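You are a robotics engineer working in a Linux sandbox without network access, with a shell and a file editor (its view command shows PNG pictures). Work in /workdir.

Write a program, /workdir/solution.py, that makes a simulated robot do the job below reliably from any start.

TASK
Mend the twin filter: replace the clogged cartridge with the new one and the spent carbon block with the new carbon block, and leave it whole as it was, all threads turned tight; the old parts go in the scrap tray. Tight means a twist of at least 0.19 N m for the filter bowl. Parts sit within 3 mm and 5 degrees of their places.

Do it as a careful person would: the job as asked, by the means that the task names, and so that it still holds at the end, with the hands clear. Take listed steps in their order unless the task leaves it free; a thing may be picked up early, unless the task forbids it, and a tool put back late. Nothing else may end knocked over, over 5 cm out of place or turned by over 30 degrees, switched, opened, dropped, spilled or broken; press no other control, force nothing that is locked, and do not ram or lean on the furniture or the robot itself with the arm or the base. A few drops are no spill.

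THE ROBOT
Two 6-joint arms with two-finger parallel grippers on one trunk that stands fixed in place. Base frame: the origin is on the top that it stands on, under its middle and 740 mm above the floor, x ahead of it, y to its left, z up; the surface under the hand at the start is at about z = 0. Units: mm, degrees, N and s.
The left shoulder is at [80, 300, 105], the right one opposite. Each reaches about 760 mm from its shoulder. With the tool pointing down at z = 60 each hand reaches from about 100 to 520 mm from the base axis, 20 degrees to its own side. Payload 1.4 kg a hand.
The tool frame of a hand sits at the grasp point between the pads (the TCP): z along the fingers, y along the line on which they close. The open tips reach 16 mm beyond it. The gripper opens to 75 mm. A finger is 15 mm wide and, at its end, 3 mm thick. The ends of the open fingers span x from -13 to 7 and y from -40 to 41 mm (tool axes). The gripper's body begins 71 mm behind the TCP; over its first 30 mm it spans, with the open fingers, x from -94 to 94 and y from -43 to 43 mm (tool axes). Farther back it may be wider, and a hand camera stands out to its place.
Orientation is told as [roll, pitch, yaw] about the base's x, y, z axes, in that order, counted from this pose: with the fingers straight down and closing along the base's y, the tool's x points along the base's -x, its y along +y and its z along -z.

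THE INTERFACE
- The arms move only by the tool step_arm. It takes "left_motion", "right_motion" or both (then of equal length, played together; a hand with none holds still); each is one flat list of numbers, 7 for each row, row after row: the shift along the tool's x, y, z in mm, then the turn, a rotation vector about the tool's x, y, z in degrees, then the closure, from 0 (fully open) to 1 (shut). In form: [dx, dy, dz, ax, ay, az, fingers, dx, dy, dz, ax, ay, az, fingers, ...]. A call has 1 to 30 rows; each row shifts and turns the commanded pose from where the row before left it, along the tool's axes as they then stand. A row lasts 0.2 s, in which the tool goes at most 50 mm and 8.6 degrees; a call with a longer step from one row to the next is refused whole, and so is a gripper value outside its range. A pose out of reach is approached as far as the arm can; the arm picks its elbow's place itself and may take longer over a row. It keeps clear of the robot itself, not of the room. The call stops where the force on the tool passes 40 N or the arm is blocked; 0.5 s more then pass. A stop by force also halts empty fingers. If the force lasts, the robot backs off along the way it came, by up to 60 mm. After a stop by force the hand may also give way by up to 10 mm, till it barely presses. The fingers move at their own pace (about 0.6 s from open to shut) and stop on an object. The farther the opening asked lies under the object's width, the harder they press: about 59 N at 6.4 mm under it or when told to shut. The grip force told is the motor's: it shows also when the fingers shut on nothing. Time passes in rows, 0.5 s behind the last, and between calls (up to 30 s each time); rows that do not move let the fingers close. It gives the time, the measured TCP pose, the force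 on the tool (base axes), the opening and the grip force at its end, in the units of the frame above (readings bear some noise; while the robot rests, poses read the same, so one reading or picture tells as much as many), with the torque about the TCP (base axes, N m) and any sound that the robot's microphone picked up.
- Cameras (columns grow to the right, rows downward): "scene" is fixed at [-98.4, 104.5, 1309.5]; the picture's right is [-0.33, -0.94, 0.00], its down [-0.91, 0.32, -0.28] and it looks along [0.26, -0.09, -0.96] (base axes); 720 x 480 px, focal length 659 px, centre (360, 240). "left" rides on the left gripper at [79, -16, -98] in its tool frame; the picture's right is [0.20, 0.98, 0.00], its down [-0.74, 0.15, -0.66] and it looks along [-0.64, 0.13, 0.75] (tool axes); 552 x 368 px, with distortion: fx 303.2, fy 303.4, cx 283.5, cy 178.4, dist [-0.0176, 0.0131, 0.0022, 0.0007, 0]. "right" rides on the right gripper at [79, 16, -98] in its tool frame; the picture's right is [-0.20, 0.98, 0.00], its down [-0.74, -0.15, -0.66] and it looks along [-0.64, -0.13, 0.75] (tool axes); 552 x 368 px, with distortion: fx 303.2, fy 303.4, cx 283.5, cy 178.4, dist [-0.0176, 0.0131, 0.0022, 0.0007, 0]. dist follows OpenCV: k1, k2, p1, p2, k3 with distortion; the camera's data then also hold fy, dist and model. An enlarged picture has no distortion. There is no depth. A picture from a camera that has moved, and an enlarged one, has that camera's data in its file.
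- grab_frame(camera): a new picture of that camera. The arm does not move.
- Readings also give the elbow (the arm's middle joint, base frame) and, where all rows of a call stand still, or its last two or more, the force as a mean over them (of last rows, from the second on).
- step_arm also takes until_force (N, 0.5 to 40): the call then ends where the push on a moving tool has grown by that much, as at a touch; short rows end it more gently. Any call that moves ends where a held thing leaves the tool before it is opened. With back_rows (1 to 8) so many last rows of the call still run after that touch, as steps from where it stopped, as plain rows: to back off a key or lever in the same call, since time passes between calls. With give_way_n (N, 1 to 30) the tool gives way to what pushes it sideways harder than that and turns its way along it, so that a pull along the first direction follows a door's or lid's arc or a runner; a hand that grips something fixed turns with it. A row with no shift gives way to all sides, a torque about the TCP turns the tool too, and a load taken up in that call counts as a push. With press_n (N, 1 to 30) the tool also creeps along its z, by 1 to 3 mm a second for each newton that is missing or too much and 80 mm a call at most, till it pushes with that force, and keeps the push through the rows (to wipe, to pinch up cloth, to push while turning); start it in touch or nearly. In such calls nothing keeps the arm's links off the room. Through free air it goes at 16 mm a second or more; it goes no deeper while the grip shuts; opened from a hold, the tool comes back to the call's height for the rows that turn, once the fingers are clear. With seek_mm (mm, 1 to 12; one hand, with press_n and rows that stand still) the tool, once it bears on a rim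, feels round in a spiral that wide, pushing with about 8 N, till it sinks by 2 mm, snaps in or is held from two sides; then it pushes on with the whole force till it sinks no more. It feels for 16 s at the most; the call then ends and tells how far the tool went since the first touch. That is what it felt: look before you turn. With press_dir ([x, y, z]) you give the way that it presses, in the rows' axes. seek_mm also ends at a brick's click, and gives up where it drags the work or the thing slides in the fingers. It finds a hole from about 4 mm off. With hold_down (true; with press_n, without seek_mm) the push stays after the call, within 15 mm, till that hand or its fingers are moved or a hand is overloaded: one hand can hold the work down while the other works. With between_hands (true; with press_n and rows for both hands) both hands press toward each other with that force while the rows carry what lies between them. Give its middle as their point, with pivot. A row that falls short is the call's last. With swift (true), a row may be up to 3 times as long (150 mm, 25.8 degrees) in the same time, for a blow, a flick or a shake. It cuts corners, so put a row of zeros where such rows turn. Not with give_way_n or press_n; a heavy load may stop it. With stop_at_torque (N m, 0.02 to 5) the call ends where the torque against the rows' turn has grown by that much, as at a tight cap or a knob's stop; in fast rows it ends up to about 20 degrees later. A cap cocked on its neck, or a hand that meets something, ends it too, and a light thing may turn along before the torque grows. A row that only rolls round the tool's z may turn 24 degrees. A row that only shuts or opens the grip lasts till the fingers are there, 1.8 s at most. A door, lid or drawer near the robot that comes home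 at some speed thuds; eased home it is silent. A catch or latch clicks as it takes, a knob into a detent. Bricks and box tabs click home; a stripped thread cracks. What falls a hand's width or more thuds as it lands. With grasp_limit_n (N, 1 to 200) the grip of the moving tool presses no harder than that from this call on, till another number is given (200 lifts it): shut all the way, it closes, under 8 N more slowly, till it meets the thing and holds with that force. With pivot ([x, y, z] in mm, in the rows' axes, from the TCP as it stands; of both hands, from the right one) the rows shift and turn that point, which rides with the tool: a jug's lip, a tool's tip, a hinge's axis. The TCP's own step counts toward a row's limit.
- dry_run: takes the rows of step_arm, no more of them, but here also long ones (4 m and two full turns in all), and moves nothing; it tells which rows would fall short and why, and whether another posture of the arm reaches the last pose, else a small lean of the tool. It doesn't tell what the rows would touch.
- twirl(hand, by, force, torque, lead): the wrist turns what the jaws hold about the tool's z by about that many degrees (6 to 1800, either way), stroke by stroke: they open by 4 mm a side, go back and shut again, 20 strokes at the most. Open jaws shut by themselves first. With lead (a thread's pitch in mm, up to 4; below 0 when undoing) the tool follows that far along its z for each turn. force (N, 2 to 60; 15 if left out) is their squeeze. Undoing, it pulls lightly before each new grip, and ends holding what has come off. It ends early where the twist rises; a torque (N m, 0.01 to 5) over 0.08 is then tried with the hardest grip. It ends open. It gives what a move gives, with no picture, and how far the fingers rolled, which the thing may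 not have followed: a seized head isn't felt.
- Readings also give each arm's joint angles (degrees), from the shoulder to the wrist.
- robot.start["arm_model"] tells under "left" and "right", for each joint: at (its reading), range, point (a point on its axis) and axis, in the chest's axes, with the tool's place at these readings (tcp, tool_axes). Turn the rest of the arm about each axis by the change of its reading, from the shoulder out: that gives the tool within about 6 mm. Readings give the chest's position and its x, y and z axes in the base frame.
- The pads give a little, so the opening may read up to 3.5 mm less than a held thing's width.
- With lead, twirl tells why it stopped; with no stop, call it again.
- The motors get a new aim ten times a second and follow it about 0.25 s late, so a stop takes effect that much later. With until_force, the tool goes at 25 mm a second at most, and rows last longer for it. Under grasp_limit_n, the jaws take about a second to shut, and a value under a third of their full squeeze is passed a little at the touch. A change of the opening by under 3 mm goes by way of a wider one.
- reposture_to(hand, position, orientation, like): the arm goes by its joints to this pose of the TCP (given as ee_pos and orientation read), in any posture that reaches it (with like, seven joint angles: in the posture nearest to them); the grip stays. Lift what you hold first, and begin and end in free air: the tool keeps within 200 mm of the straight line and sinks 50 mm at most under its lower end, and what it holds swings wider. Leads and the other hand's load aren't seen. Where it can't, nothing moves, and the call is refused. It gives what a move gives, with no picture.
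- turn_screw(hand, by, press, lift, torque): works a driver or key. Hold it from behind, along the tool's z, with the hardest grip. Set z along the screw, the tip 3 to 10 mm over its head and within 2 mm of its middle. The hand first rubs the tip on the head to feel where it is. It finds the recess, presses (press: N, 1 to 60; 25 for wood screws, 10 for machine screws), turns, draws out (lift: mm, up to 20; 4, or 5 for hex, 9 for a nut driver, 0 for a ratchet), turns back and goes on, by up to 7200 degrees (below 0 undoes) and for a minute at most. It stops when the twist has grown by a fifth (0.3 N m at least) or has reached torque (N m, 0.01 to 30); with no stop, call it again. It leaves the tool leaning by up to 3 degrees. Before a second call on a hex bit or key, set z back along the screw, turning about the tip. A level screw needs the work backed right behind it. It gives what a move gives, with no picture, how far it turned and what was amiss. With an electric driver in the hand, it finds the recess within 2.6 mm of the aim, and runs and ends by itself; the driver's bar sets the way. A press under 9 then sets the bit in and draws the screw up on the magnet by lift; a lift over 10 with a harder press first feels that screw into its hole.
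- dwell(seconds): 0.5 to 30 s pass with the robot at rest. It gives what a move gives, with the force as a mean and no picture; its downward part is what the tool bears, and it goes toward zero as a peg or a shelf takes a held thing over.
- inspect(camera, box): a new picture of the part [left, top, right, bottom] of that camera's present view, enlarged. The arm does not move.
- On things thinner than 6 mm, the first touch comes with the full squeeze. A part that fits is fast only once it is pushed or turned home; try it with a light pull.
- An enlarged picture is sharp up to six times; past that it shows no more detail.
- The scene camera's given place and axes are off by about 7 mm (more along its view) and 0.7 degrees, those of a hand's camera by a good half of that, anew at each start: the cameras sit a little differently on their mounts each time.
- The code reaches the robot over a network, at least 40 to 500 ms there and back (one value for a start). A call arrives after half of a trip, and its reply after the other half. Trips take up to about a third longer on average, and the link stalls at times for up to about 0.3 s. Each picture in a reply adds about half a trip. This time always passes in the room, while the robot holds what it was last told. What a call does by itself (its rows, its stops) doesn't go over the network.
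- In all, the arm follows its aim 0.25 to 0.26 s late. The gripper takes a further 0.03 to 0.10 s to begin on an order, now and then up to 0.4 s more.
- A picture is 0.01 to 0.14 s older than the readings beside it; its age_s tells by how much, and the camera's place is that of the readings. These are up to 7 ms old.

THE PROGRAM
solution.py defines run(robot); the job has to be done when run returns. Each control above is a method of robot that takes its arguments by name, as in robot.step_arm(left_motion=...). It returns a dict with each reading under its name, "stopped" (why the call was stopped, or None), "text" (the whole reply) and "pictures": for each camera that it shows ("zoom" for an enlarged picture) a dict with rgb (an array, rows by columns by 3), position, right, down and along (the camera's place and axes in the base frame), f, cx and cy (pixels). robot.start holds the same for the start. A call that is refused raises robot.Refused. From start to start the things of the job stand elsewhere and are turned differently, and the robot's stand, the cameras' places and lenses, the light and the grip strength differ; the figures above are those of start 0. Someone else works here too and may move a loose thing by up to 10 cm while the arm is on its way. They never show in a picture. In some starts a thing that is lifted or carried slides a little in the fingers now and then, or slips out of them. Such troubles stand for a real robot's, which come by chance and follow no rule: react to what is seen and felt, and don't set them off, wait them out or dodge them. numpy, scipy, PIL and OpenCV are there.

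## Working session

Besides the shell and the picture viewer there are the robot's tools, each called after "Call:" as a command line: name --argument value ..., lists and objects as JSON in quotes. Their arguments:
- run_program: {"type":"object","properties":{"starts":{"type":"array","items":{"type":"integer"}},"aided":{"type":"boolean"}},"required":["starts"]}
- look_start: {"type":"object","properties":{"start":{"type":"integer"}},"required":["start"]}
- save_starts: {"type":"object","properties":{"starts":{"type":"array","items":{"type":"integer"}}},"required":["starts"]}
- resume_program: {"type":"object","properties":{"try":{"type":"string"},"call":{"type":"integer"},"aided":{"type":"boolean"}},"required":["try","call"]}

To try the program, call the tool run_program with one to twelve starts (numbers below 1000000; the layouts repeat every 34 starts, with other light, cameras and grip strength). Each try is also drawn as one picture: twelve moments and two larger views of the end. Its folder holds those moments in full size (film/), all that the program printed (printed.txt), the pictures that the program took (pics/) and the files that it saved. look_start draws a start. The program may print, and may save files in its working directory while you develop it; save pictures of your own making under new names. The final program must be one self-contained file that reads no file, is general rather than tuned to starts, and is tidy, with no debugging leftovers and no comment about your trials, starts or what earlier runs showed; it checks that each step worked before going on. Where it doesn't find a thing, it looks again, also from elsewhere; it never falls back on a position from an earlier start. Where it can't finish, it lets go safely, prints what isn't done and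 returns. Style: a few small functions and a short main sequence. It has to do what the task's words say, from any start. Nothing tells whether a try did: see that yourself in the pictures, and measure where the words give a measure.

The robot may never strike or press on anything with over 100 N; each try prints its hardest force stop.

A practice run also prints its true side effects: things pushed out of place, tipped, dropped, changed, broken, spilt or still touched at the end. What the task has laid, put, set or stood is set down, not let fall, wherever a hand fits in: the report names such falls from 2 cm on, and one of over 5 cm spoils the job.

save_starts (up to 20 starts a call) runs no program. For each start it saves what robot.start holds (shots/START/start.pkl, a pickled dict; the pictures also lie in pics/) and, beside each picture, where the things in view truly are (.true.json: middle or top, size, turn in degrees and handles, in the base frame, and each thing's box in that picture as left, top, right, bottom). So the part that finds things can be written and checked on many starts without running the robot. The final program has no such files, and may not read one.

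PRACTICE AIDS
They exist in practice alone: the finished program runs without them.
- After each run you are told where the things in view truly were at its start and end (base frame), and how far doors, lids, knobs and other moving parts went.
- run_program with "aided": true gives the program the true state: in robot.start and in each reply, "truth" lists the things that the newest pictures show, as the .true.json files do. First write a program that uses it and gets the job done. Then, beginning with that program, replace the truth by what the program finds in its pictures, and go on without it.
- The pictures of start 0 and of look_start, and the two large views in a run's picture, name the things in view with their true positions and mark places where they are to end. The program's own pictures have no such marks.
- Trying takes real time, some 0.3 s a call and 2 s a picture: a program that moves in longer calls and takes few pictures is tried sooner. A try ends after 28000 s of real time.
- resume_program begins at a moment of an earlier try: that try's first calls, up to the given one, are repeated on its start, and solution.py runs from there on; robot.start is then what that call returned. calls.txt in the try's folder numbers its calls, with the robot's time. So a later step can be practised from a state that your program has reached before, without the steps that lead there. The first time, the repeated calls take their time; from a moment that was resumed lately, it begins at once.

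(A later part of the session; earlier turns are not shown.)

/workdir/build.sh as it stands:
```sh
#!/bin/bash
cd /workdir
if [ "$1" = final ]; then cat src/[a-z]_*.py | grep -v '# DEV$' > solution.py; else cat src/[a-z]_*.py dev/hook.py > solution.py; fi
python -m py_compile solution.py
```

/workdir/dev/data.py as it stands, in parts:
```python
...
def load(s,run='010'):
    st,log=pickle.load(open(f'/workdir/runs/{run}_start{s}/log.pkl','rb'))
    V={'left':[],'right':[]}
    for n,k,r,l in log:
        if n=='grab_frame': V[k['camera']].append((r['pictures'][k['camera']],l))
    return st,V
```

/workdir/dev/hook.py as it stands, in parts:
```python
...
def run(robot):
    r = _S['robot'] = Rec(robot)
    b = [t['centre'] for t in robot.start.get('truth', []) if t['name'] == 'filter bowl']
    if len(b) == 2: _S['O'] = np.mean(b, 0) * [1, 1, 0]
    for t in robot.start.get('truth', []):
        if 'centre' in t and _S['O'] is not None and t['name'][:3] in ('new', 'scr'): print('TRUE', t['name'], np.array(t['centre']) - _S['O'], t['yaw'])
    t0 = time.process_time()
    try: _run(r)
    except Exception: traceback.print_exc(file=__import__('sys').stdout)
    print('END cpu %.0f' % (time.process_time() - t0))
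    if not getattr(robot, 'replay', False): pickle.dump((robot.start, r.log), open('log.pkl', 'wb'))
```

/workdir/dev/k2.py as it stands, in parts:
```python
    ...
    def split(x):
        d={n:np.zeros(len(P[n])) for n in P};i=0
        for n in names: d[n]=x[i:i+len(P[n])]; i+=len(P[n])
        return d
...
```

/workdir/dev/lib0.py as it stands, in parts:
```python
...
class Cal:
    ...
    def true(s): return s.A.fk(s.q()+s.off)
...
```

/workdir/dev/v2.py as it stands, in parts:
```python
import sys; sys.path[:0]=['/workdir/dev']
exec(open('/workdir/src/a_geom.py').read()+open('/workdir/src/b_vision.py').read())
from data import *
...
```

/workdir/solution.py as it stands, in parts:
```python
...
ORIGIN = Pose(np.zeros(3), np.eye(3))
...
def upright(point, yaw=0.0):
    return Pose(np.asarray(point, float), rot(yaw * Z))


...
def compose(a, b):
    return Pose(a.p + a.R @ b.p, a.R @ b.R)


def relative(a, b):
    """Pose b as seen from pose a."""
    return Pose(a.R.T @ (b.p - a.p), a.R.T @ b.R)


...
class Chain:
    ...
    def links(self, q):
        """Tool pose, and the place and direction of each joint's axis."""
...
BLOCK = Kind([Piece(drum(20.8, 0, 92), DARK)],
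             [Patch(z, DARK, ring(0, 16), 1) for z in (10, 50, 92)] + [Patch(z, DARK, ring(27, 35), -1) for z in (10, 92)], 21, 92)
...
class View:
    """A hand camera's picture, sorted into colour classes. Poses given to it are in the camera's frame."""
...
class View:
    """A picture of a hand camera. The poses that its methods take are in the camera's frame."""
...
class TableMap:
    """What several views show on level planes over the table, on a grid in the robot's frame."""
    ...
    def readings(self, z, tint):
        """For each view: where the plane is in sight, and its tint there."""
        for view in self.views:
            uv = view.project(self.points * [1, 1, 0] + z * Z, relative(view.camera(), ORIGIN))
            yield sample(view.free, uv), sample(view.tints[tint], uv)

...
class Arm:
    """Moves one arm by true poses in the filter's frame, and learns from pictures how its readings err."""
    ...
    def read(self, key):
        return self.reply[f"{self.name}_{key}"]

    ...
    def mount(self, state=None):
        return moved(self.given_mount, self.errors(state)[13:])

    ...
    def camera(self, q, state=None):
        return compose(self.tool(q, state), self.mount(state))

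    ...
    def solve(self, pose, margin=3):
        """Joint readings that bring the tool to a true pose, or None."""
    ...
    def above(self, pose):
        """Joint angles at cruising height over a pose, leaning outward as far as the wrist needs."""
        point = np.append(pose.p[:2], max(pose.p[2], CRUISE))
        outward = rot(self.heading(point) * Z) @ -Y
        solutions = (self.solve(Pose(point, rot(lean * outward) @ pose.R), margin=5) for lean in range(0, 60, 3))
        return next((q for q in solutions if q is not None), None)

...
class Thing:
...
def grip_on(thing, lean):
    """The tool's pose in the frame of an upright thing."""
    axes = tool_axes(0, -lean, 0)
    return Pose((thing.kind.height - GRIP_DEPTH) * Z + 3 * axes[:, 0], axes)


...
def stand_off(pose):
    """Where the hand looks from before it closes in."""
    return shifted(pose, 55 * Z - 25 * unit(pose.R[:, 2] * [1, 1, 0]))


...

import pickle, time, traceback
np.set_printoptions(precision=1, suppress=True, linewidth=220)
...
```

```bash
cd /workdir && mv src/b_vision.py dev/b_vision.py && sed -i 's#src/b_vision.py#dev/b_vision.py#' dev/*.py && ./build.sh && wc -l solution.py && python -c "
import json
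t=json.load(open('shots/0/pics/000_scene.true.json')) if __import__('os').path.exists('shots/0/pics/000_scene.true.json') else None
print(t)
"; ls shots/0 shots/0/* | head -20
```

```text
1091 solution.py
{'time_s': 0.0, 'things': [{'name': 'new cartridge', 'centre': [203.0, -111.0, 46.0], 'size': [42.0, 42.0, 92.0], 'yaw': 134.0, 'tilt': 0, 'foot_top_z': [0.0, 92.0], 'box': [405, 231, 430, 264]}, {'name': 'new carbon block', 'centre': [190.0, -32.0, 46.0], 'size': [42.0, 42.0, 92.0], 'yaw': -96.0, 'tilt': 0, 'foot_top_z': [0.0, 92.0], 'box': [372, 250, 394, 282]}, {'name': 'filter bowl', 'centre': [310.0, 122.0, 80.0], 'size': [59.0, 59.0, 102.0], 'yaw': -90.0, 'tilt': 0, 'foot_top_z': [28.0, 131.0], 'box': [272, 211, 306, 253]}, {'name': 'filter bowl', 'centre': [310.0, 18.0, 80.0], 'size': [59.0, 59.0, 102.0], 'yaw': -90.0, 'tilt': 0, 'foot_top_z': [28.0, 131.0], 'box': [324, 194, 354, 237]}, {'name': 'clogged cartridge', 'centre': [310.0, 122.0, 74.0], 'size': [42.0, 42.0, 92.0], 'yaw': -90.0, 'tilt': 0, 'foot_top_z': [28.0, 120.0], 'box': [275, 215, 301, 248]}, {'name': 'spent carbon block', 'centre': [310.0, 18.0, 74.0], 'size': [42.0, 42.0, 92.0], 'yaw': -90.0, 'tilt': 0, 'foot_top_z': [28.0, 120.0], 'box': [327, 198, 350, 232]}, {'name': 'scrap', 'top': [288.0, -263.0, 4.0], 'size': [162.0, 122.0], 'yaw': -86.0}, {'name': 'scrap tray', 'centre': [288.0, -263.0, 15.0], 'size': [170.0, 130.0, 30.0], 'yaw': -86.0, 'tilt': 0, 'foot_top_z': [0.0, 30.0], 'box': [422, 151, 519, 234]}, {'name': 'cross screwdriver', 'centre': [435.0, 490.0, 15.0], 'size': [204.0, 34.0, 31.0], 'yaw': -90.0, 'tilt': 0, 'foot_top_z': [0.0, 31.0], 'handles': [[435.0, 546.0, 15.0]], 'box': [52, 232, 135, 263]}, {'name': 'twin filter leaflet', 'centre': [565.0, -76.0, 133.0], 'size': [420.0, 193.0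, 265.0], 'yaw': -108.0, 'tilt': 0, 'foot_top_z': [0.0, 265.0], 'box': [226, 14, 451, 150]}, {'name': 'bare marble slab', 'centre': [300.0, 550.0, 16.0], 'size': [310.0, 150.0, 32.0], 'yaw': -90.0, 'tilt': 0, 'foot_top_z': [0.0, 32.0], 'box': [4, 260, 175, 375]}, {'name': 'finished plate stand', 'centre': [620.0, 610.0, 64.0], 'size': [310.0, 150.0, 128.0], 'yaw': -90.0, 'tilt': 0, 'foot_top_z': [0.0, 128.0], 'box': [0, 127, 110, 226]}]}
shots/0/start.pkl

shots/0:
pics
start.pkl

shots/0/pics:
000_left.json
000_left.png
000_left.true.json
000_right.json
000_right.png
000_right.true.json
000_scene.json
000_scene.png
000_scene.true.json
```

Call:
run_program --starts '[0]' --aided true

```text
start 0: the program ran to its end; ended at 51 s after 32 calls; force stops 0; side effects: none; picture: runs/012_start0/film.png
truly, at the start (base frame, mm): new cartridge middle [203.0, -111.0, 46.0], turned 134.0 degrees; new carbon block middle [190.0, -32.0, 46.0], turned -96.0 degrees; filter bowl middle [310.0, 122.0, 80.0], turned -90.0 degrees; filter bowl middle [310.0, 18.0, 80.0], turned -90.0 degrees; clogged cartridge middle [310.0, 122.0, 74.0], turned -90.0 degrees; spent carbon block middle [310.0, 18.0, 74.0], turned -90.0 degrees; scrap top [288.0, -263.0, 4.0], turned -86.0 degrees; scrap tray middle [288.0, -263.0, 15.0], turned -86.0 degrees; cross screwdriver middle [435.0, 490.0, 15.0], turned -90.0 degrees; twin filter leaflet middle [565.0, -76.0, 133.0], turned -108.0 degrees; bare marble slab middle [300.0, 550.0, 16.0], turned -90.0 degrees; finished plate stand middle [620.0, 610.0, 64.0], turned -90.0 degrees
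truly, at the end (base frame, mm): new cartridge middle [203.0, -111.0, 46.0], turned 134.0 degrees; new carbon block middle [190.0, -32.0, 46.0], turned -96.0 degrees; filter bowl middle [310.0, 122.0, 80.0], turned -90.0 degrees; filter bowl middle [310.0, 18.0, 80.0], turned -90.0 degrees; clogged cartridge middle [310.0, 122.0, 74.0], turned -90.0 degrees; spent carbon block middle [310.0, 18.0, 74.0], turned -90.0 degrees; scrap top [288.0, -263.0, 4.0], turned -86.0 degrees; scrap tray middle [288.0, -263.0, 15.0], turned -86.0 degrees; cross screwdriver middle [435.0, 490.0, 15.0], turned -90.0 degrees; bare marble slab middle [300.0, 550.0, 16.0], turned -90.0 degrees; twin filter leaflet middle [565.0, -76.0, 133.0], turned -108.0 degrees; finished plate stand middle [620.0, 610.0, 64.0], turned -90.0 degrees; cutlery beaker middle [-35.0, 525.0, 43.0], turned -92.0 degrees
TRUE new cartridge [-107. -181.   46.] 134.0
TRUE new carbon block [-120. -102.   46.] -96.0
TRUE scrap tray [ -22. -333.   15.] -86.0
  12    16 left learn 4 0.51 111.59 [ 0.9 -2.8  1.5 -0.3  0.3  0.3] #1
  12    16 left learn 4 0.59 129.28 [ 0.3 -0.1 -0.  -0.1  0.2  0.1] #2
  12    16 left learn 4 0.48 103.94 [-0.   0.1 -0.2  0.2  0.1  0.1] #3
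  12    16 filter [(0.39, ([320.,  80.])), (0.41, ([328.,  60.])), (0.17, ([324.,  40.]))]
  12    16 left learn 7 0.68 163.26 [-2.2 -0.2 14.7 -1.2 -5.  -1.8] #4
  15    22 left learn 7 0.52 142.85 [ 2.2 -2.6 -0.6 -0.3 -0.4  0.3] #5
  15    22 left learn 4 0.46 102.13 [-0.1  0.   0.7 -0.1 -0.1  0.1] #6
  18    26 left learn 7 0.63 201.76 [-1.7 -1.9 -1.  -0.1 -0.1 -0.1] #7
  18    26 left learn 4 0.26 56.48 [-0.   0.1  0.1 -0.1  0.  -0. ] #8
  21    30 left learn 7 0.69 205.61 [ 1.7 -2.   1.8 -0.3 -0.2  0. ] #9
  21    30 left learn 4 0.08 17.05 [-0.1 -0.   0.1  0.1  0.  -0.1] #10
  24    34 left learn 7 0.67 186.95 [-2.9  1.  -1.5  0.3  0.9 -0.1] #11
  24    34 left learn 4 0.31 67.91 [-0.2  0.2 -0.4 -0.   0.  -0. ] #12
  27    37 left learn 7 0.66 181.00 [-1.8  0.6 -1.2  0.1  0.3  0.1] #13
  27    37 left learn 4 0.49 107.10 [0.4 0.2 0.  0.1 0.2 0.1] #14
  27    37 left learn 7 0.76 170.68 [ 1.6  1.2 -0.4 -0.1  0.1  0.1] #15
  27    37 left learn 7 0.55 85.37 [-1.3 -0.8 -0.4 -0.1 -0.2 -0.1] #16
  27    37 left errors [-0.3  0.   0.4  3.9  0.6  1.7 -0.  32.9 -8.3 -1.9  0.5 -0.2 -0.2  1.6  1.9 -0.5 -0.   0.3 -0.5]
  30    47 right stopped stopped in row 14 (right hand): the arm was blocked (forearm on something outside); the commanded pose is now the measured one [-0.6, 0.6, -0.1] [0.06, 0.01, 0.04]
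Not done: the right arm was stopped: stopped in row 14 (right hand): the arm was blocked (forearm on something outside); the commanded pose is now the measured one
END cpu 4
```

View /workdir/runs/012_start0/film.png

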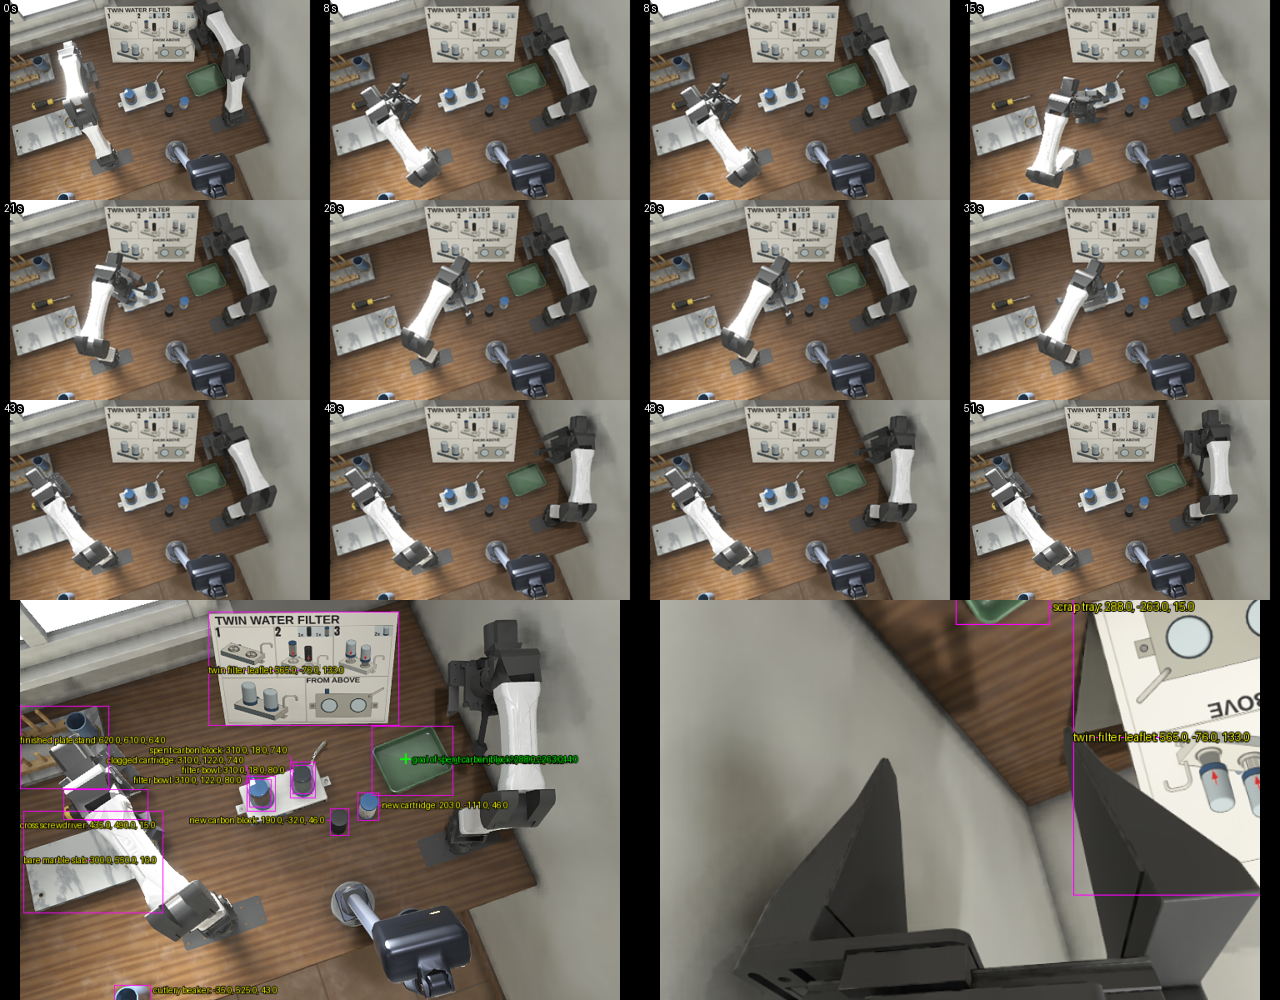

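```bash
cd /workdir && ls runs/012_start0 runs/012_start0/film; cat runs/012_start0/calls.txt | cut -c1-200; cat dev/mont.py; python - <<'E'
import pickle
s,log=pickle.load(open('runs/012_start0/log.pkl','rb'))
for i,(n,k,r) in enumerate(log):
    if n=='step_arm': print(i+1,r['time_s'],r['left_joint angles'],r['right_joint angles'],r['right_elbow'],r['right_ee_pos'])
print(s['arm_model']['right'])
print(log[29][2]['text'])
E
```

```text
runs/012_start0:
calls.txt
film
film.png
pics
printed.txt
solution.py
v001.jpg
v002.jpg
v003.jpg
v004.jpg
v005.jpg
v006.jpg
v007.jpg
v008.jpg
v009.jpg
v010.jpg
v011.jpg
v012.jpg
v013.jpg
v014.jpg
v015.jpg
v016.jpg

runs/012_start0/film:
00_0s.png
01_8s.png
02_8s.png
03_15s.png
04_21s.png
05_26s.png
06_26s.png
07_33s.png
08_43s.png
09_48s.png
10_48s.png
11_51s.png
1 1.3 s step_arm
2 2.7 s step_arm
3 4.0 s step_arm
4 8.1 s step_arm
5 9.1 s step_arm
6 9.6 s grab_frame
7 11.5 s step_arm
8 12.6 s step_arm
9 12.9 s grab_frame
10 14.8 s step_arm
11 15.9 s step_arm
12 16.2 s grab_frame
13 21.0 s step_arm
14 22.0 s step_arm
15 22.4 s grab_frame
16 24.7 s step_arm
17 25.7 s step_arm
18 26.0 s grab_frame
19 28.4 s step_arm
20 29.5 s step_arm
21 29.8 s grab_frame
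22 32.5 s step_arm
23 33.6 s step_arm
24 33.9 s grab_frame
25 36.1 s step_arm
26 37.2 s step_arm
27 37.5 s grab_frame
28 42.6 s step_arm
29 43.7 s step_arm
30 47.2 s step_arm
31 48.3 s step_arm
32 51.0 s step_arm
import sys
from PIL import Image, ImageDraw
out,cols,sc=sys.argv[1],int(sys.argv[2]),float(sys.argv[3]); fs=sys.argv[4:]
ims=[Image.open(f).convert('RGB') for f in fs]
w=int(max(i.width for i in ims)*sc);h=int(max(i.height for i in ims)*sc)
M=Image.new('RGB',(w*cols,h*((len(ims)+cols-1)//cols)))
for k,(i,f) in enumerate(zip(ims,fs)):
    s=min(w/i.width,h/i.height); i=i.resize((int(i.width*s),int(i.height*s)),Image.LANCZOS)
    ImageDraw.Draw(i).text((3,3),f.split('/')[-1][:-4],fill=(255,255,0))
    M.paste(i,((k%cols)*w,(k//cols)*h))
M.save(out)Traceback (most recent call last):
  File "<stdin>", line 2, in <module>
FileNotFoundError: [Errno 2] No such file or directory: 'runs/012_start0/log.pkl'
```

```bash
cd /workdir && sed -i "s/if not getattr(robot, 'replay', False):/if type(robot).__name__ != 'Replay':/" dev/hook.py && cat runs/010_start1/solution.py | tail -60; python - <<'E'
import pickle
s=pickle.load(open('shots/0/start.pkl','rb'))
print(s['arm_model']['right'])
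print(s['arm_model']['left'])
E
```

```text
        def f(q):
            a,B=s.fk(q)
            return np.r_[a-p,200*Ro.from_matrix(B@R.T).as_rotvec()]
        r=least_squares(f,s.at if q0 is None else q0)
        return r.x,np.linalg.norm(r.fun)
class Cal:
    def __init__(s,b,h,off):
        s.b=b;s.h=h;s.off=np.array(off);st=b.r.start
        s.A=Arm(b.model[h],np.array([0,0,105.1]))
    def q(s): return np.array(s.b.last[s.h+'_joint angles'])[s.A.idx]
    def true(s): return s.A.fk(s.q()+s.off)
    def go(s,p,R,**k):
        q,e=s.A.ik(np.array(p,float),R,s.q()+s.off)
        return s.b.go(s.h,*s.A.fk(q-s.off),**k)
def tr(r,names=('filter bowl','clogged cartridge')): return [(t['name'][:8],t['centre'],t['yaw'],t['tilt']) for t in r['truth'] if t['name'] in names]
def brief(r,h): return ' | '.join(l for l in r['text'].split('\n') if not l.startswith((('right' if h=='left' else 'left')+'_','chest',h+'_elbow')))
def lean(yaw,tilt): return Ro.from_euler('z',yaw,degrees=True).as_matrix()@ori([0,-tilt,0])
def grip(b,h,g,**k):
    b.grip[h]=g; r=b.call('step_arm',**{h+'_motion':[0,0,0,0,0,0,g]*2},**k); print('grip',r[h+'_finger_gap'],r[h+'_grasp_force'],r[h+'_force'],r['stopped']); return r
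def jmove(b,h,A,q,v=45,w=8):
    q0=np.array(b.last[h+'_joint angles'])[A.idx]
    for n in range(1,200):
        P=[b.pose(h)]+[A.fk(q0+(q-q0)*(i+1)/n) for i in range(n)]
        rows=[[*(a[1].T@(c[0]-a[0])),*Ro.from_matrix(a[1].T@c[1]).as_rotvec(degrees=True),b.grip[h]] for a,c in zip(P,P[1:])]
        r=np.array(rows)
        if np.linalg.norm(r[:,:3],axis=1).max()<v and np.linalg.norm(r[:,3:6],axis=1).max()<w: break
    rows.append([0]*6+[b.grip[h]])
    for i in range(0,len(rows),30): r=b.call('step_arm',**{h+'_motion':[float(x) for x in np.ravel(rows[i:i+30])]})
    if r['stopped'] or 'out of reach' in r['text']: print(r['stopped'],r['text'][-400:])
    return r
def aim(h,A,C,T,seed,row=-.2):
    sg=1 if h=='right' else -1
    m=np.array([79,16*sg,-98.]); a=np.array([-.64,-.13*sg,.75])+row*np.array([-.74,-.15*sg,-.66]); a/=np.linalg.norm(a)
    def f(q):
        p,R=A.fk(q); c=p+R@m; d=T-c
        return np.r_[(c-C)/20,(R@a-d/np.linalg.norm(d))*30,(q-seed)/[200,200,200,200,200,30]]
    r=least_squares(f,seed,bounds=(A.rng[:,0]+[5,5,20,5,5,5],A.rng[:,1]-5))
    return r.x
def aim(h,A,T,z,j5,j6,row=-.25):
    sg=1 if h=='right' else -1
    m=np.array([79,16*sg,-98.]); a=np.array([-.64,-.13*sg,.75])+row*np.array([-.74,-.15*sg,-.66]); a/=np.linalg.norm(a)
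    def f(x):
        p,R=A.fk([*x,82,j5,j6]); d=T-p-R@m
        return np.r_[(p[2]-z)/100,R@a-d/np.linalg.norm(d)]
    r=least_squares(f,[40,5,80],bounds=([-60,-50,25],[110,70,150]))
    return np.r_[r.x,82,j5,j6]
def views(h,O):
    V=[([300,60,0],290,59,105)] if h=='left' else [([280,-230,0],290,59,105),([270,-20,0],290,59,105)]
    return V+[(O+[0,0,40],z,j5,j6) for z,j5,j6 in((240,70,70),(200,90,50),(190,90,0),(200,90,-50),(230,110,-70),(190,90,0),(200,75,20))]
def run(robot):
    b=Bot(robot); b.model=robot.start['arm_model']
    bw=[t['centre'] for t in robot.start['truth'] if t['name']=='filter bowl']
    O=np.mean(bw,0)*[1,1,0]
    for h,sg in(('left',1),('right',-1)):
        A=Arm(b.model[h],np.array([0,0,105.1]))
        b.go(h,[330,sg*290,200],ori([0,-22,0]),quiet=True)
        for T,z,j5,j6 in views(h,O):
            jmove(b,h,A,aim(h,A,np.array(T),z,j5,j6)); b.pic(h)
        jmove(b,h,A,np.array([0,-8,90,78,90,0.]))
    b.save()
{'at': [0.31, 26.49, 0.0, 73.54, 81.73, 89.76, 0.5], 'range': [[-148.0, 173.0], [-88.0, 118.0], [0.0, 0.0], [2.0, 175.0], [-88.0, 88.0], [2.0, 178.0], [-118.0, 118.0]], 'point': [[60.0, -300.0, -40.9], [80.0, -299.9, 0.0], [80.0, -299.9, 0.0], [197.8, -299.2, 236.3], [449.5, -297.8, 252.7], [486.7, -297.7, 177.5], [446.1, -297.7, 143.5]], 'axis': [[0.0, 0.0, 1.0], [-0.0055, 1.0, 0.0], [0.0, 0.0, 0.0], [-0.0055, 1.0, 0.0], [-0.0055, 1.0, 0.0], [-0.9995, -0.0055, 0.0307], [-0.0307, 0.0041, -0.9995]], 'slides': [False, False, False, False, False, False, False], 'tcp': [398.1, -297.1, 13.9], 'tool_axes': [[-0.9995, 0.0032, 0.0307], [0.0033, 1.0, 0.004], [-0.0307, 0.0041, -0.9995]]}
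{'at': [0.41, 25.78, 0.0, 77.88, 77.5, 89.77, 0.41], 'range': [[-148.0, 173.0], [-88.0, 118.0], [0.0, 0.0], [2.0, 175.0], [-88.0, 88.0], [2.0, 178.0], [-118.0, 118.0]], 'point': [[60.0, 300.0, -40.9], [80.0, 299.8, 0.0], [80.0, 299.8, 0.0], [194.8, 299.0, 237.8], [447.0, 297.2, 238.2], [485.0, 297.0, 163.4], [444.8, 297.1, 129.0]], 'axis': [[0.0, 0.0, -1.0], [0.0071, 1.0, 0.0], [0.0, 0.0, 0.0], [0.0071, 1.0, 0.0], [0.0071, 1.0, 0.0], [0.9998, -0.0071, -0.0202], [0.0202, 0.0038, 0.9998]], 'slides': [False, False, False, False, False, False, False], 'tcp': [398.2, 296.6, -1.1], 'tool_axes': [[-0.9998, 0.0, 0.0202], [-0.0001, 1.0, -0.0038], [-0.0202, -0.0038, -0.9998]]}
```

View /workdir/runs/012_start0/film/09_48s.png

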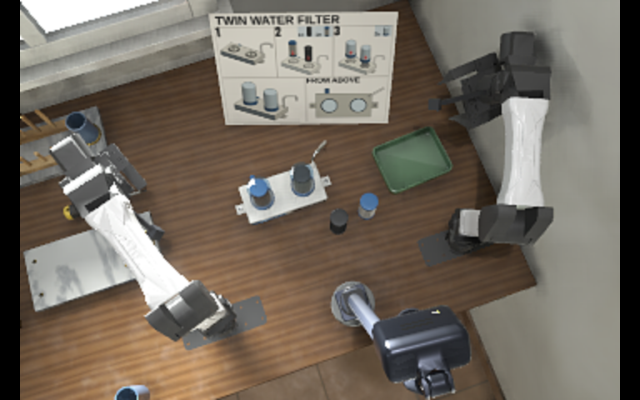

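```bash
cd /workdir && ls shots | wc -l && cat > dev/wall.py <<'E'
import pickle,numpy as np,cv2,os,sys
ims=[]
for k in sorted(map(int,os.listdir('shots')))[:36]:
    s=pickle.load(open(f'shots/{k}/start.pkl','rb')); p=s['pictures']['scene']
    x,y=np.meshgrid(np.arange(750,-150,-5.),np.arange(200,-800,-5.),indexing='ij')
    P=np.stack([x,y,0*x],-1)-p['position']
    u=P@p['right']/(P@p['along'])*p['f']+p['cx']; v=P@p['down']/(P@p['along'])*p['f']+p['cy']
    im=cv2.remap(np.ascontiguousarray(p['rgb']),u.astype('f4'),v.astype('f4'),1)
    for yy in(-400,-500,-600): im[::3,(200-yy)//5]=(255,0,0)
    cv2.putText(im,str(k),(2,12),0,.45,(255,255,0)); ims.append(im)
while len(ims)%7: ims.append(ims[0]*0)
cv2.imwrite('m0.png',np.vstack([np.hstack(ims[i:i+7]) for i in range(0,len(ims),7)])[...,::-1])
E
python dev/wall.py
```

```text
33
```

View /workdir/m0.png

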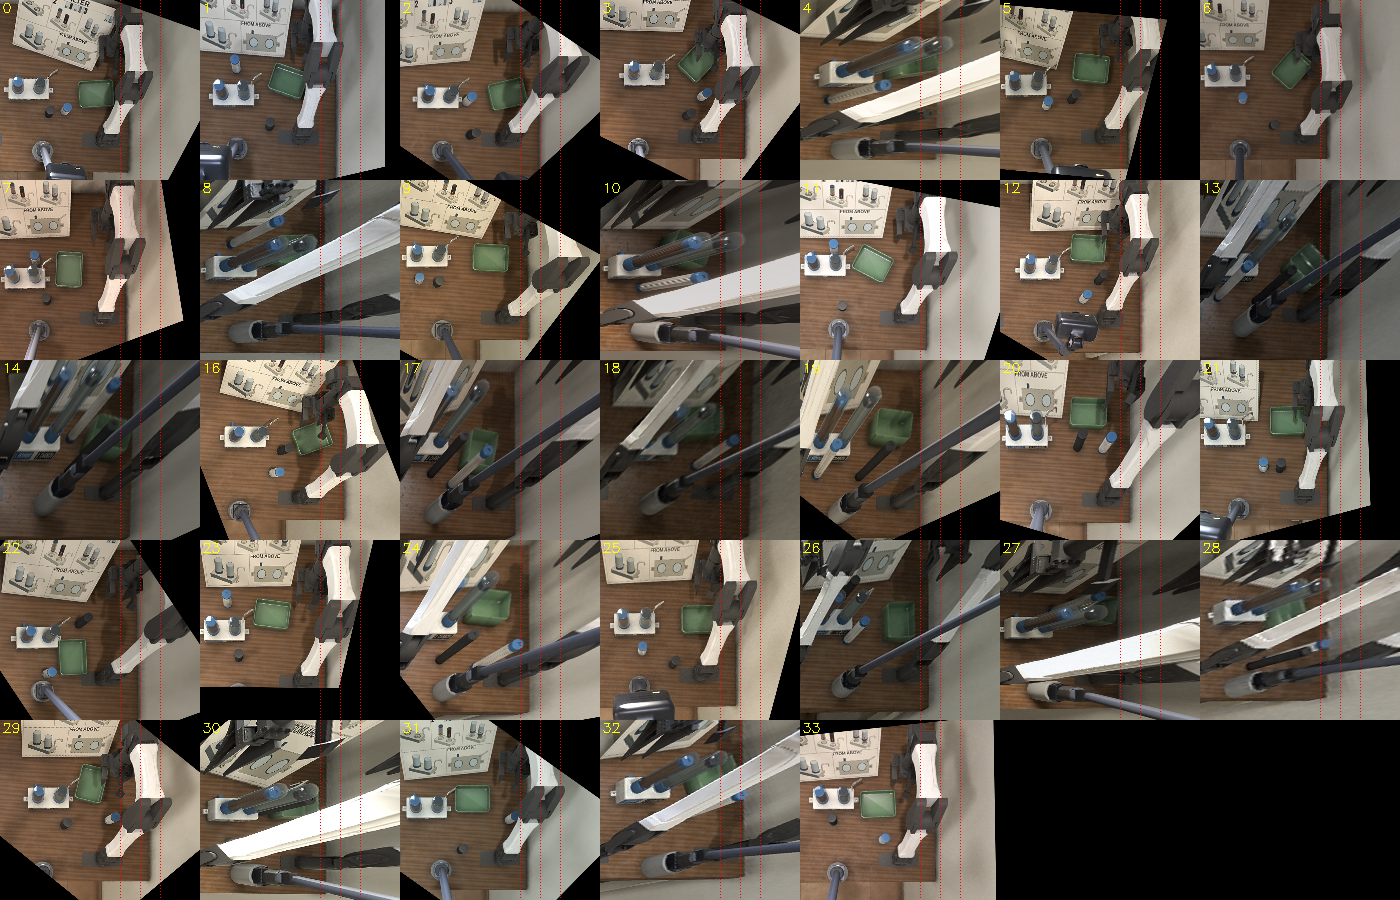

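```bash
cd /workdir && cat > dev/wall.py <<'E'
import pickle,numpy as np,cv2,os,sys,json
ims=[]
for k in sorted(map(int,os.listdir('shots')))[:36]:
    s=pickle.load(open(f'shots/{k}/start.pkl','rb')); p=s['pictures']['scene']
    T=[t for c in('scene','left','right') for t in json.load(open(f'shots/{k}/pics/000_{c}.true.json'))['things']]
    B=sorted({tuple(t['centre']) for t in T if t['name']=='filter bowl'})
    O=np.mean(B,0)*[1,1,0]
    x,y=np.meshgrid(np.arange(350,-550,-5.),np.arange(-200,-800,-4.),indexing='ij')
    P=np.stack([x,y,0*x],-1)+O-p['position']
    u=P@p['right']/(P@p['along'])*p['f']+p['cx']; v=P@p['down']/(P@p['along'])*p['f']+p['cy']
    im=cv2.remap(np.ascontiguousarray(p['rgb']),u.astype('f4'),v.astype('f4'),1)
    for yy in(-400,-500,-600): im[::6,(-200-yy)//4]=(255,0,0)
    cv2.putText(im,'%d %d %d'%(k,O[0],O[1]),(2,12),0,.45,(255,255,0)); ims.append(im)
    print(k,O[:2],[(t['name'][:7],(np.array(t['centre'])-O)[:2].tolist(),t['yaw']) for t in {t['name']:t for t in T if t['name'] in('scrap tray','new cartridge','new carbon block')}.values()])
while len(ims)%9: ims.append(ims[0]*0)
cv2.imwrite('m0.png',np.vstack([np.hstack(ims[i:i+9]) for i in range(0,len(ims),9)])[...,::-1])
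E
python dev/wall.py
```

```text
0 [310.  70.] [('new car', [-107.0, -181.0], 134.0), ('new car', [-120.0, -102.0], -96.0), ('scrap t', [-22.0, -333.0], -86.0)]
1 [260.  20.] [('new car', [132.0, -13.0], -159.0), ('new car', [-149.0, -175.0], -122.0), ('scrap t', [69.0, -264.0], 72.0)]
2 [260.  20.] [('new car', [-15.0, -142.0], 94.0), ('new car', [-179.0, -161.0], -154.0), ('scrap t', [19.0, -335.0], -77.0)]
3 [360. -30.] [('new car', [-104.0, -281.0], -139.0), ('new car', [-197.0, -210.0], 56.0), ('scrap t', [66.0, -263.0], -44.0)]
4 [360.  20.] [('new car', [-116.0, 45.0], 174.0), ('new car', [-230.0, -127.0], -139.0), ('scrap t', [58.0, -299.0], -83.0)]
5 [310.  70.] [('new car', [-99.0, -99.0], -18.0), ('new car', [-68.0, -224.0], -11.0), ('scrap t', [77.0, -315.0], -97.0)]
6 [360.  70.] [('new car', [-114.0, -85.0], 90.0), ('new car', [-241.0, -232.0], 16.0), ('scrap t', [35.0, -325.0], -42.0)]
7 [260.  70.] [('new car', [84.0, -55.0], 143.0), ('new car', [-112.0, -106.0], -137.0), ('scrap t', [41.0, -218.0], 177.0)]
8 [310.  70.] [('new car', [130.0, -32.0], 155.0), ('scrap t', [82.0, -281.0], -88.0)]
9 [360.  70.] [('new car', [-115.0, 40.0], 141.0), ('new car', [-130.0, -51.0], -53.0), ('scrap t', [-8.0, -309.0], -93.0)]
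10 [310.  70.] [('new car', [-95.0, -67.0], 155.0), ('scrap t', [76.0, -234.0], 71.0)]
11 [310.  70.] [('new car', [77.0, -43.0], -28.0), ('new car', [-201.0, -86.0], -113.0), ('scrap t', [10.0, -230.0], -117.0)]
12 [310.  20.] [('new car', [-149.0, -216.0], -142.0), ('new car', [-54.0, -293.0], -174.0), ('scrap t', [100.0, -236.0], -94.0)]
13 [260.  70.] [('new car', [-119.0, 56.0], 27.0), ('new car', [-137.0, -134.0], -173.0), ('scrap t', [-4.0, -346.0], 41.0)]
14 [260.  70.] [('new car', [55.0, -193.0], -169.0), ('new car', [-102.0, -187.0], 136.0), ('scrap t', [22.0, -333.0], -106.0)]
16 [360. -30.] [('new car', [-175.0, -141.0], -28.0), ('new car', [-67.0, -182.0], -4.0), ('scrap t', [-4.0, -327.0], -70.0)]
17 [310.  70.] [('new car', [-165.0, -152.0], -91.0), ('new car', [-107.0, -52.0], -6.0), ('scrap t', [-23.0, -266.0], 170.0)]
18 [260.  20.] [('new car', [-77.0, -231.0], -41.0), ('new car', [105.0, 53.0], -114.0), ('scrap t', [105.0, -217.0], -86.0)]
19 [310.  70.] [('new car', [-118.0, 41.0], -158.0), ('new car', [-122.0, -178.0], -79.0), ('scrap t', [97.0, -308.0], -96.0)]
20 [360.  70.] [('new car', [-56.0, -366.0], 90.0), ('new car', [-44.0, -245.0], -9.0), ('scrap t', [107.0, -291.0], -92.0)]
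21 [360.  70.] [('new car', [-156.0, -186.0], 58.0), ('new car', [-159.0, -266.0], -86.0), ('scrap t', [67.0, -304.0], -88.0)]
22 [260.  20.] [('new car', [-175.0, -46.0], 70.0), ('new car', [68.0, -212.0], -20.0), ('scrap t', [-98.0, -170.0], 2.0)]
23 [310.  70.] [('new car', [137.0, -14.0], -23.0), ('new car', [-130.0, -70.0], -156.0), ('scrap t', [78.0, -231.0], -97.0)]
24 [310.  70.] [('new car', [-192.0, -226.0], 81.0), ('new car', [-153.0, -54.0], -101.0), ('scrap t', [84.0, -253.0], -97.0)]
25 [310.  20.] [('new car', [-132.0, -35.0], -34.0), ('new car', [-198.0, -186.0], -18.0), ('scrap t', [17.0, -315.0], -89.0)]
26 [310.  70.] [('new car', [-77.0, -96.0], -38.0), ('new car', [111.0, -53.0], -118.0), ('scrap t', [-7.0, -334.0], 1.0)]
27 [310.  70.] [('new car', [92.0, -153.0], -8.0), ('new car', [-128.0, -260.0], -41.0), ('scrap t', [88.0, -322.0], -99.0)]
28 [360.  20.] [('new car', [-222.0, -179.0], -25.0), ('new car', [-254.0, -98.0], -176.0), ('scrap t', [13.0, -217.0], -167.0)]
29 [360. -30.] [('new car', [-107.0, -299.0], -75.0), ('new car', [-132.0, -81.0], 33.0), ('scrap t', [68.0, -208.0], 166.0)]
30 [310.  70.] [('new car', [-160.0, -14.0], 53.0), ('new car', [-2.0, -154.0], 160.0), ('scrap t', [29.0, -288.0], -88.0)]
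31 [310.  70.] [('new car', [-58.0, -411.0], -144.0), ('new car', [-208.0, -170.0], 111.0), ('scrap t', [43.0, -225.0], -90.0)]
32 [360.  70.] [('new car', [-109.0, -228.0], 116.0), ('scrap t', [62.0, -302.0], -73.0)]
33 [360.  20.] [('new car', [-201.0, -241.0], -34.0), ('new car', [-107.0, 3.0], -107.0), ('scrap t', [-27.0, -216.0], -88.0)]
```

View /workdir/m0.png

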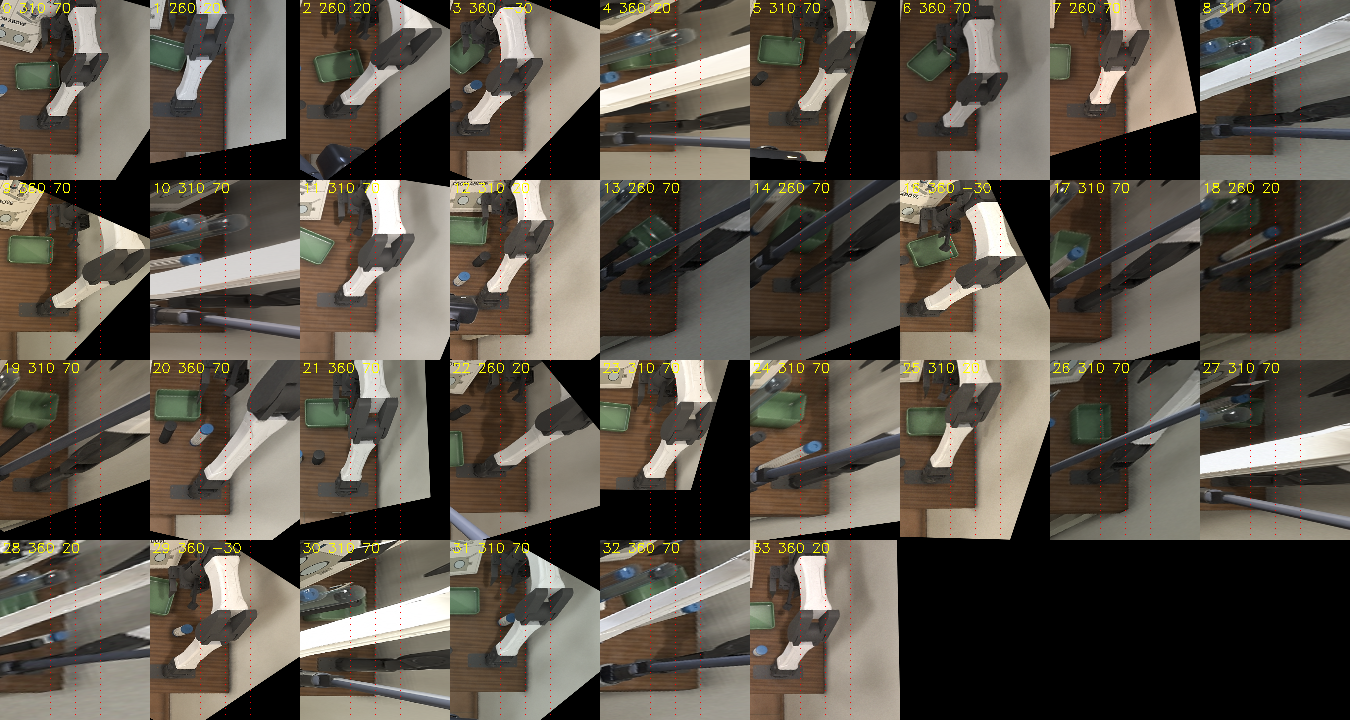

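```bash
cd /workdir && cat > dev/cov.py <<'E'
import pickle,sys
exec(open('solution.py').read().split('import pickle, time')[0])
class R: start=pickle.load(open('shots/0/start.pkl','rb'))
def cover(arm,q):
    pic=R.start['pictures'][arm.name]
    v=View(pic,relative(arm.mount(),ORIGIN),75,4); v.camera=lambda: arm.camera(np.array(q,float))
    return v
def show(name,qs):
    arm=Arm(R,name); out=[]
    for q in qs:
        v=cover(arm,q); T=TableMap([v],ORIGIN)
        s0=next(T.readings(0,0))[0]; s1=next(T.readings(92,0))[0]
        im=np.stack([s0*120,s1*120+s0*60,s0*0],-1).astype('u1')[::-1,::-1].copy()
        px=lambda p:(int((540-p[1])/4),int((640-p[0])/4))
        tool,pts,ax=arm.chain.links(np.array(q,float))
        for a,b in zip(pts,list(pts[1:])+[tool.p]): cv2.line(im,px(a),px(b),(255,255,255))
        cv2.circle(im,px(v.camera().p),2,(0,255,255),-1)
        cv2.rectangle(im,px((70,-400)),px((500,150)),(0,128,255)); cv2.line(im,px((0,-445)),px((640,-445)),(255,0,0))
        cv2.putText(im,name+str(q),(2,10),0,.3,(255,255,0))
        print(name,q,tool.p.round(),v.camera().p.round(),v.camera().R[:,2].round(2),pts[:,1].round())
        out.append(cv2.resize(im,None,fx=1.6,fy=1.6))
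    return out
ims=[]
for a in sys.argv[1:]:
    n,q=a.split(':'); ims+=show(n,[eval(q)])
while len(ims)%3: ims.append(ims[0]*0)
cv2.imwrite('m0.png',np.vstack([np.hstack(ims[i:i+3]) for i in range(0,len(ims),3)])[...,::-1])
E
python dev/cov.py right:[-8,-23,99,82,59,105] right:[11,-23,99,82,59,105] right:[44,-23,99,82,59,105] left:[35,-23,99,82,59,105] left:[10,-23,99,82,59,105] left:[-20,-23,99,82,59,105] right:[0,-8,85,72,90,0] right:[0,-8,75,82,90,0] right:[25,-23,99,82,121,-105] right:[5,-23,99,82,90,0] right:[5,-23,99,82,90,100] right:[30,-23,99,82,90,100]
```

```text
right [-8, -23, 99, 82, 59, 105] [ 298. -210.  289.] [ 287. -197.  416.] [ 0.07 -0.13 -0.99] [-300. -303. -288. -319. -328. -307.]
right [11, -23, 99, 82, 59, 105] [ 256. -138.  289.] [ 241. -129.  416.] [ 0.11 -0.1  -0.99] [-300. -296. -316. -273. -261. -248.]
right [44, -23, 99, 82, 59, 105] [136. -57. 289.] [119. -58. 416.] [ 0.14 -0.03 -0.99] [-300. -286. -358. -203. -158. -163.]
left [35, -23, 99, 82, 59, 105] [173.  72. 289.] [155.  69. 415.] [ 0.14  0.05 -0.99] [300. 288. 348. 220. 183. 182.]
left [10, -23, 99, 82, 59, 105] [259. 141. 289.] [244. 131. 415.] [ 0.1   0.1  -0.99] [300. 296. 314. 276. 265. 251.]
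left [-20, -23, 99, 82, 59, 105] [312. 262. 289.] [304. 246. 415.] [ 0.04  0.14 -0.99] [300. 307. 271. 348. 370. 344.]
right [0, -8, 85, 72, 90, 0] [ 355. -300.  252.] [ 236. -284.  295.] [ 0.94 -0.13 -0.31] [-300. -300. -300. -300. -300. -300.]
right [0, -8, 75, 82, 90, 0] [ 331. -300.  289.] [ 213. -284.  333.] [ 0.94 -0.13 -0.31] [-300. -300. -300. -300. -300. -300.]
right [25, -23, 99, 82, 121, -105] [ 314. -316.  289.] [ 282. -351.  408.] [ 0.23  0.3  -0.93] [-300. -292. -335. -241. -214. -241.]
right [5, -23, 99, 82, 90, 0] [ 249. -284.  226.] [ 137. -277.  288.] [ 0.89 -0.05 -0.45] [-300. -298. -307. -288. -282. -284.]
right [5, -23, 99, 82, 90, 100] [ 292. -236.  246.] [ 276. -163.  348.] [ 0.11 -0.6  -0.79] [-300. -298. -307. -288. -282. -284.]
right [30, -23, 99, 82, 90, 100] [ 244. -144.  246.] [198. -84. 348.] [ 0.36 -0.5  -0.79] [-300. -290. -342. -230. -198. -209.]
```

View /workdir/m0.png

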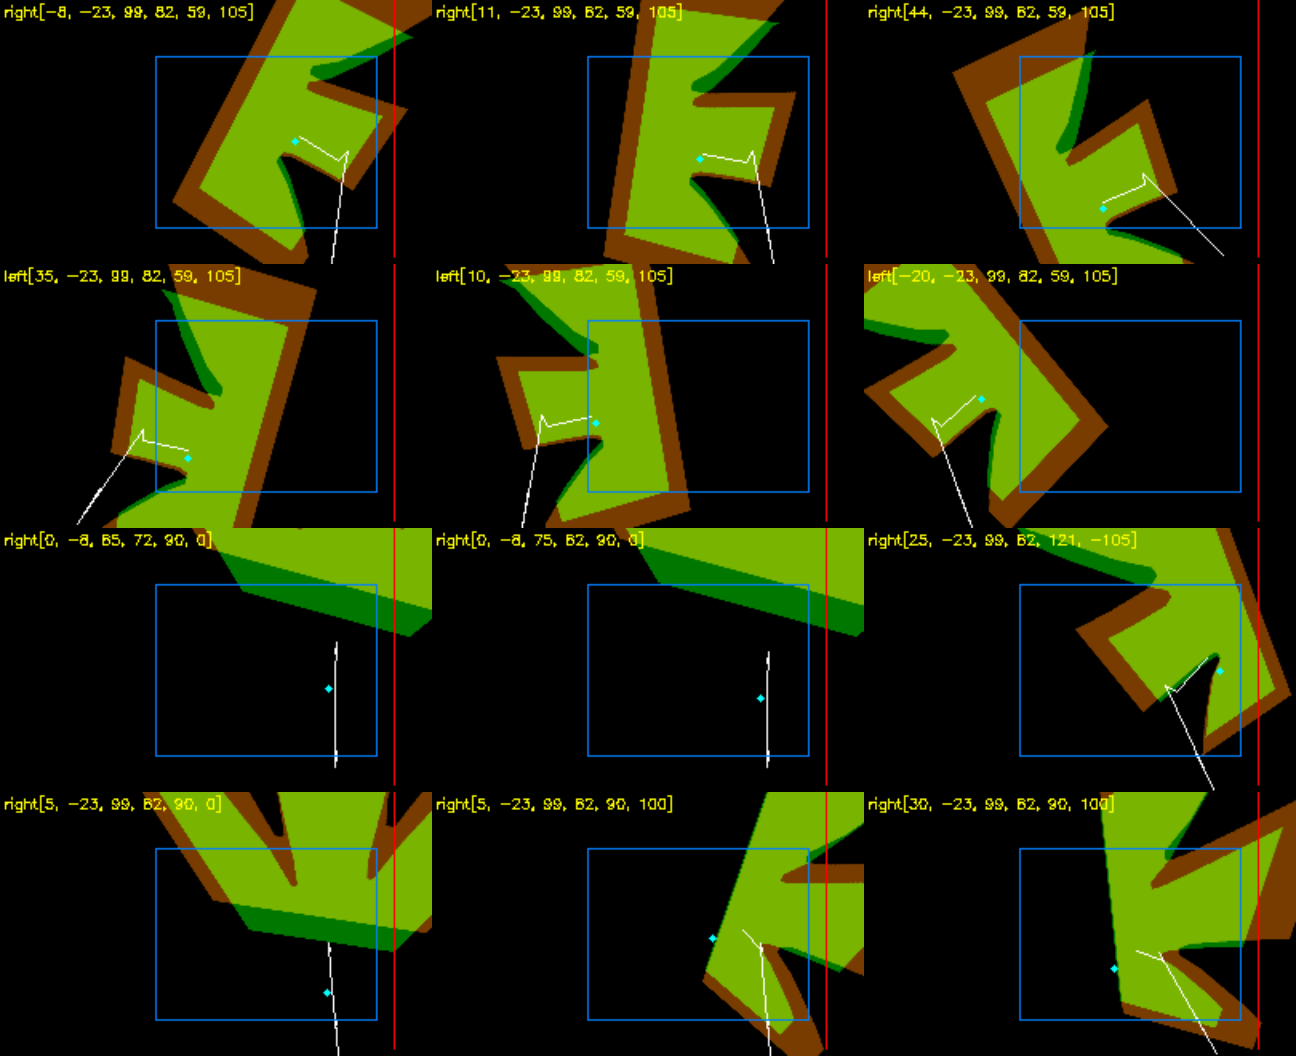

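```bash
cd /workdir && cat > dev/elb.py <<'E'
import pickle,sys
exec(open('solution.py').read().split('import pickle, time')[0])
class R: start=pickle.load(open('shots/0/start.pkl','rb'))
arm=Arm(R,'right')
th=Thing('x',BLOCK)
for r in (100,130,160,200,250,300,400,480):
  for lean in(5,14,26):
    p=np.array([60,-300+r,0.]); pose=compose(upright(p,90),grip_on(th,lean))
    o=[]
    for q in (arm.solve(pose),arm.solve(stand_off(pose)),arm.above(pose)):
        o.append(None if q is None else (q[1:4].round().tolist(),int(arm.chain.links(q)[1][2,1])))
    print(r,lean,o)
E
python dev/elb.py
```

```text
100 5 [([-35.0, 142.0, 68.0], -430), ([-40.0, 131.0, 84.0], -449), ([-57.0, 111.0, 82.0], -500)]
100 14 [([-46.0, 145.0, 67.0], -468), ([-49.0, 133.0, 82.0], -479), ([-57.0, 111.0, 82.0], -500)]
100 26 [([-61.0, 150.0, 66.0], -510), ([-61.0, 136.0, 80.0], -511), ([-56.0, 111.0, 82.0], -500)]
130 5 [([-27.0, 138.0, 64.0], -399), ([-33.0, 129.0, 80.0], -423), ([-44.0, 107.0, 82.0], -463)]
130 14 [([-37.0, 143.0, 61.0], -439), ([-42.0, 132.0, 77.0], -456), ([-44.0, 107.0, 82.0], -463)]
130 26 [([-52.0, 149.0, 58.0], -487), ([-55.0, 136.0, 73.0], -495), ([-44.0, 107.0, 82.0], -463)]
160 5 [([-19.0, 134.0, 61.0], -367), ([-26.0, 125.0, 76.0], -395), ([-34.0, 103.0, 82.0], -426)]
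160 14 [([-29.0, 139.0, 56.0], -408), ([-35.0, 129.0, 72.0], -430), ([-34.0, 103.0, 82.0], -426)]
160 26 [([-43.0, 147.0, 51.0], -459), ([-47.0, 135.0, 67.0], -474), ([-34.0, 102.0, 82.0], -425)]
200 5 [([-10.0, 127.0, 58.0], -325), ([-17.0, 120.0, 72.0], -356), ([-21.0, 95.0, 83.0], -374)]
200 14 [([-19.0, 133.0, 52.0], -365), ([-26.0, 125.0, 67.0], -393), ([-21.0, 95.0, 83.0], -374)]
200 26 [([-31.0, 142.0, 43.0], -417), ([-38.0, 132.0, 60.0], -441), ([-24.0, 97.0, 80.0], -385)]
250 5 [([1.0, 117.0, 57.0], -274), ([-6.0, 111.0, 70.0], -307), ([-9.0, 86.0, 83.0], -319)]
250 14 [([-7.0, 125.0, 49.0], -313), ([-14.0, 118.0, 63.0], -345), ([-9.0, 86.0, 83.0], -319)]
250 26 [([-18.0, 135.0, 37.0], -363), ([-26.0, 127.0, 53.0], -394), ([-14.0, 91.0, 77.0], -343)]
300 5 [([12.0, 105.0, 59.0], -226), ([5.0, 100.0, 70.0], -257), ([2.0, 76.0, 82.0], -270)]
300 14 [([4.0, 114.0, 48.0], -263), ([-3.0, 108.0, 61.0], -295), ([2.0, 76.0, 82.0], -270)]
300 26 [([-7.0, 126.0, 35.0], -310), ([-14.0, 120.0, 49.0], -345), ([-4.0, 83.0, 75.0], -297)]
400 5 [([34.0, 73.0, 68.0], -132), ([28.0, 70.0, 77.0], -156), ([20.0, 56.0, 79.0], -191)]
400 14 [([25.0, 87.0, 54.0], -168), ([19.0, 83.0, 64.0], -196), ([20.0, 56.0, 79.0], -191)]
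400 26 [([15.0, 103.0, 36.0], -213), ([7.0, 99.0, 47.0], -245), ([20.0, 56.0, 79.0], -191)]
480 5 [None, None, ([32.0, 41.0, 73.0], -141)]
480 14 [([46.0, 53.0, 67.0], -90), ([40.0, 50.0, 75.0], -110), ([32.0, 41.0, 73.0], -141)]
480 26 [([32.0, 78.0, 44.0], -139), ([26.0, 76.0, 53.0], -166), ([32.0, 40.0, 73.0], -140)]
```

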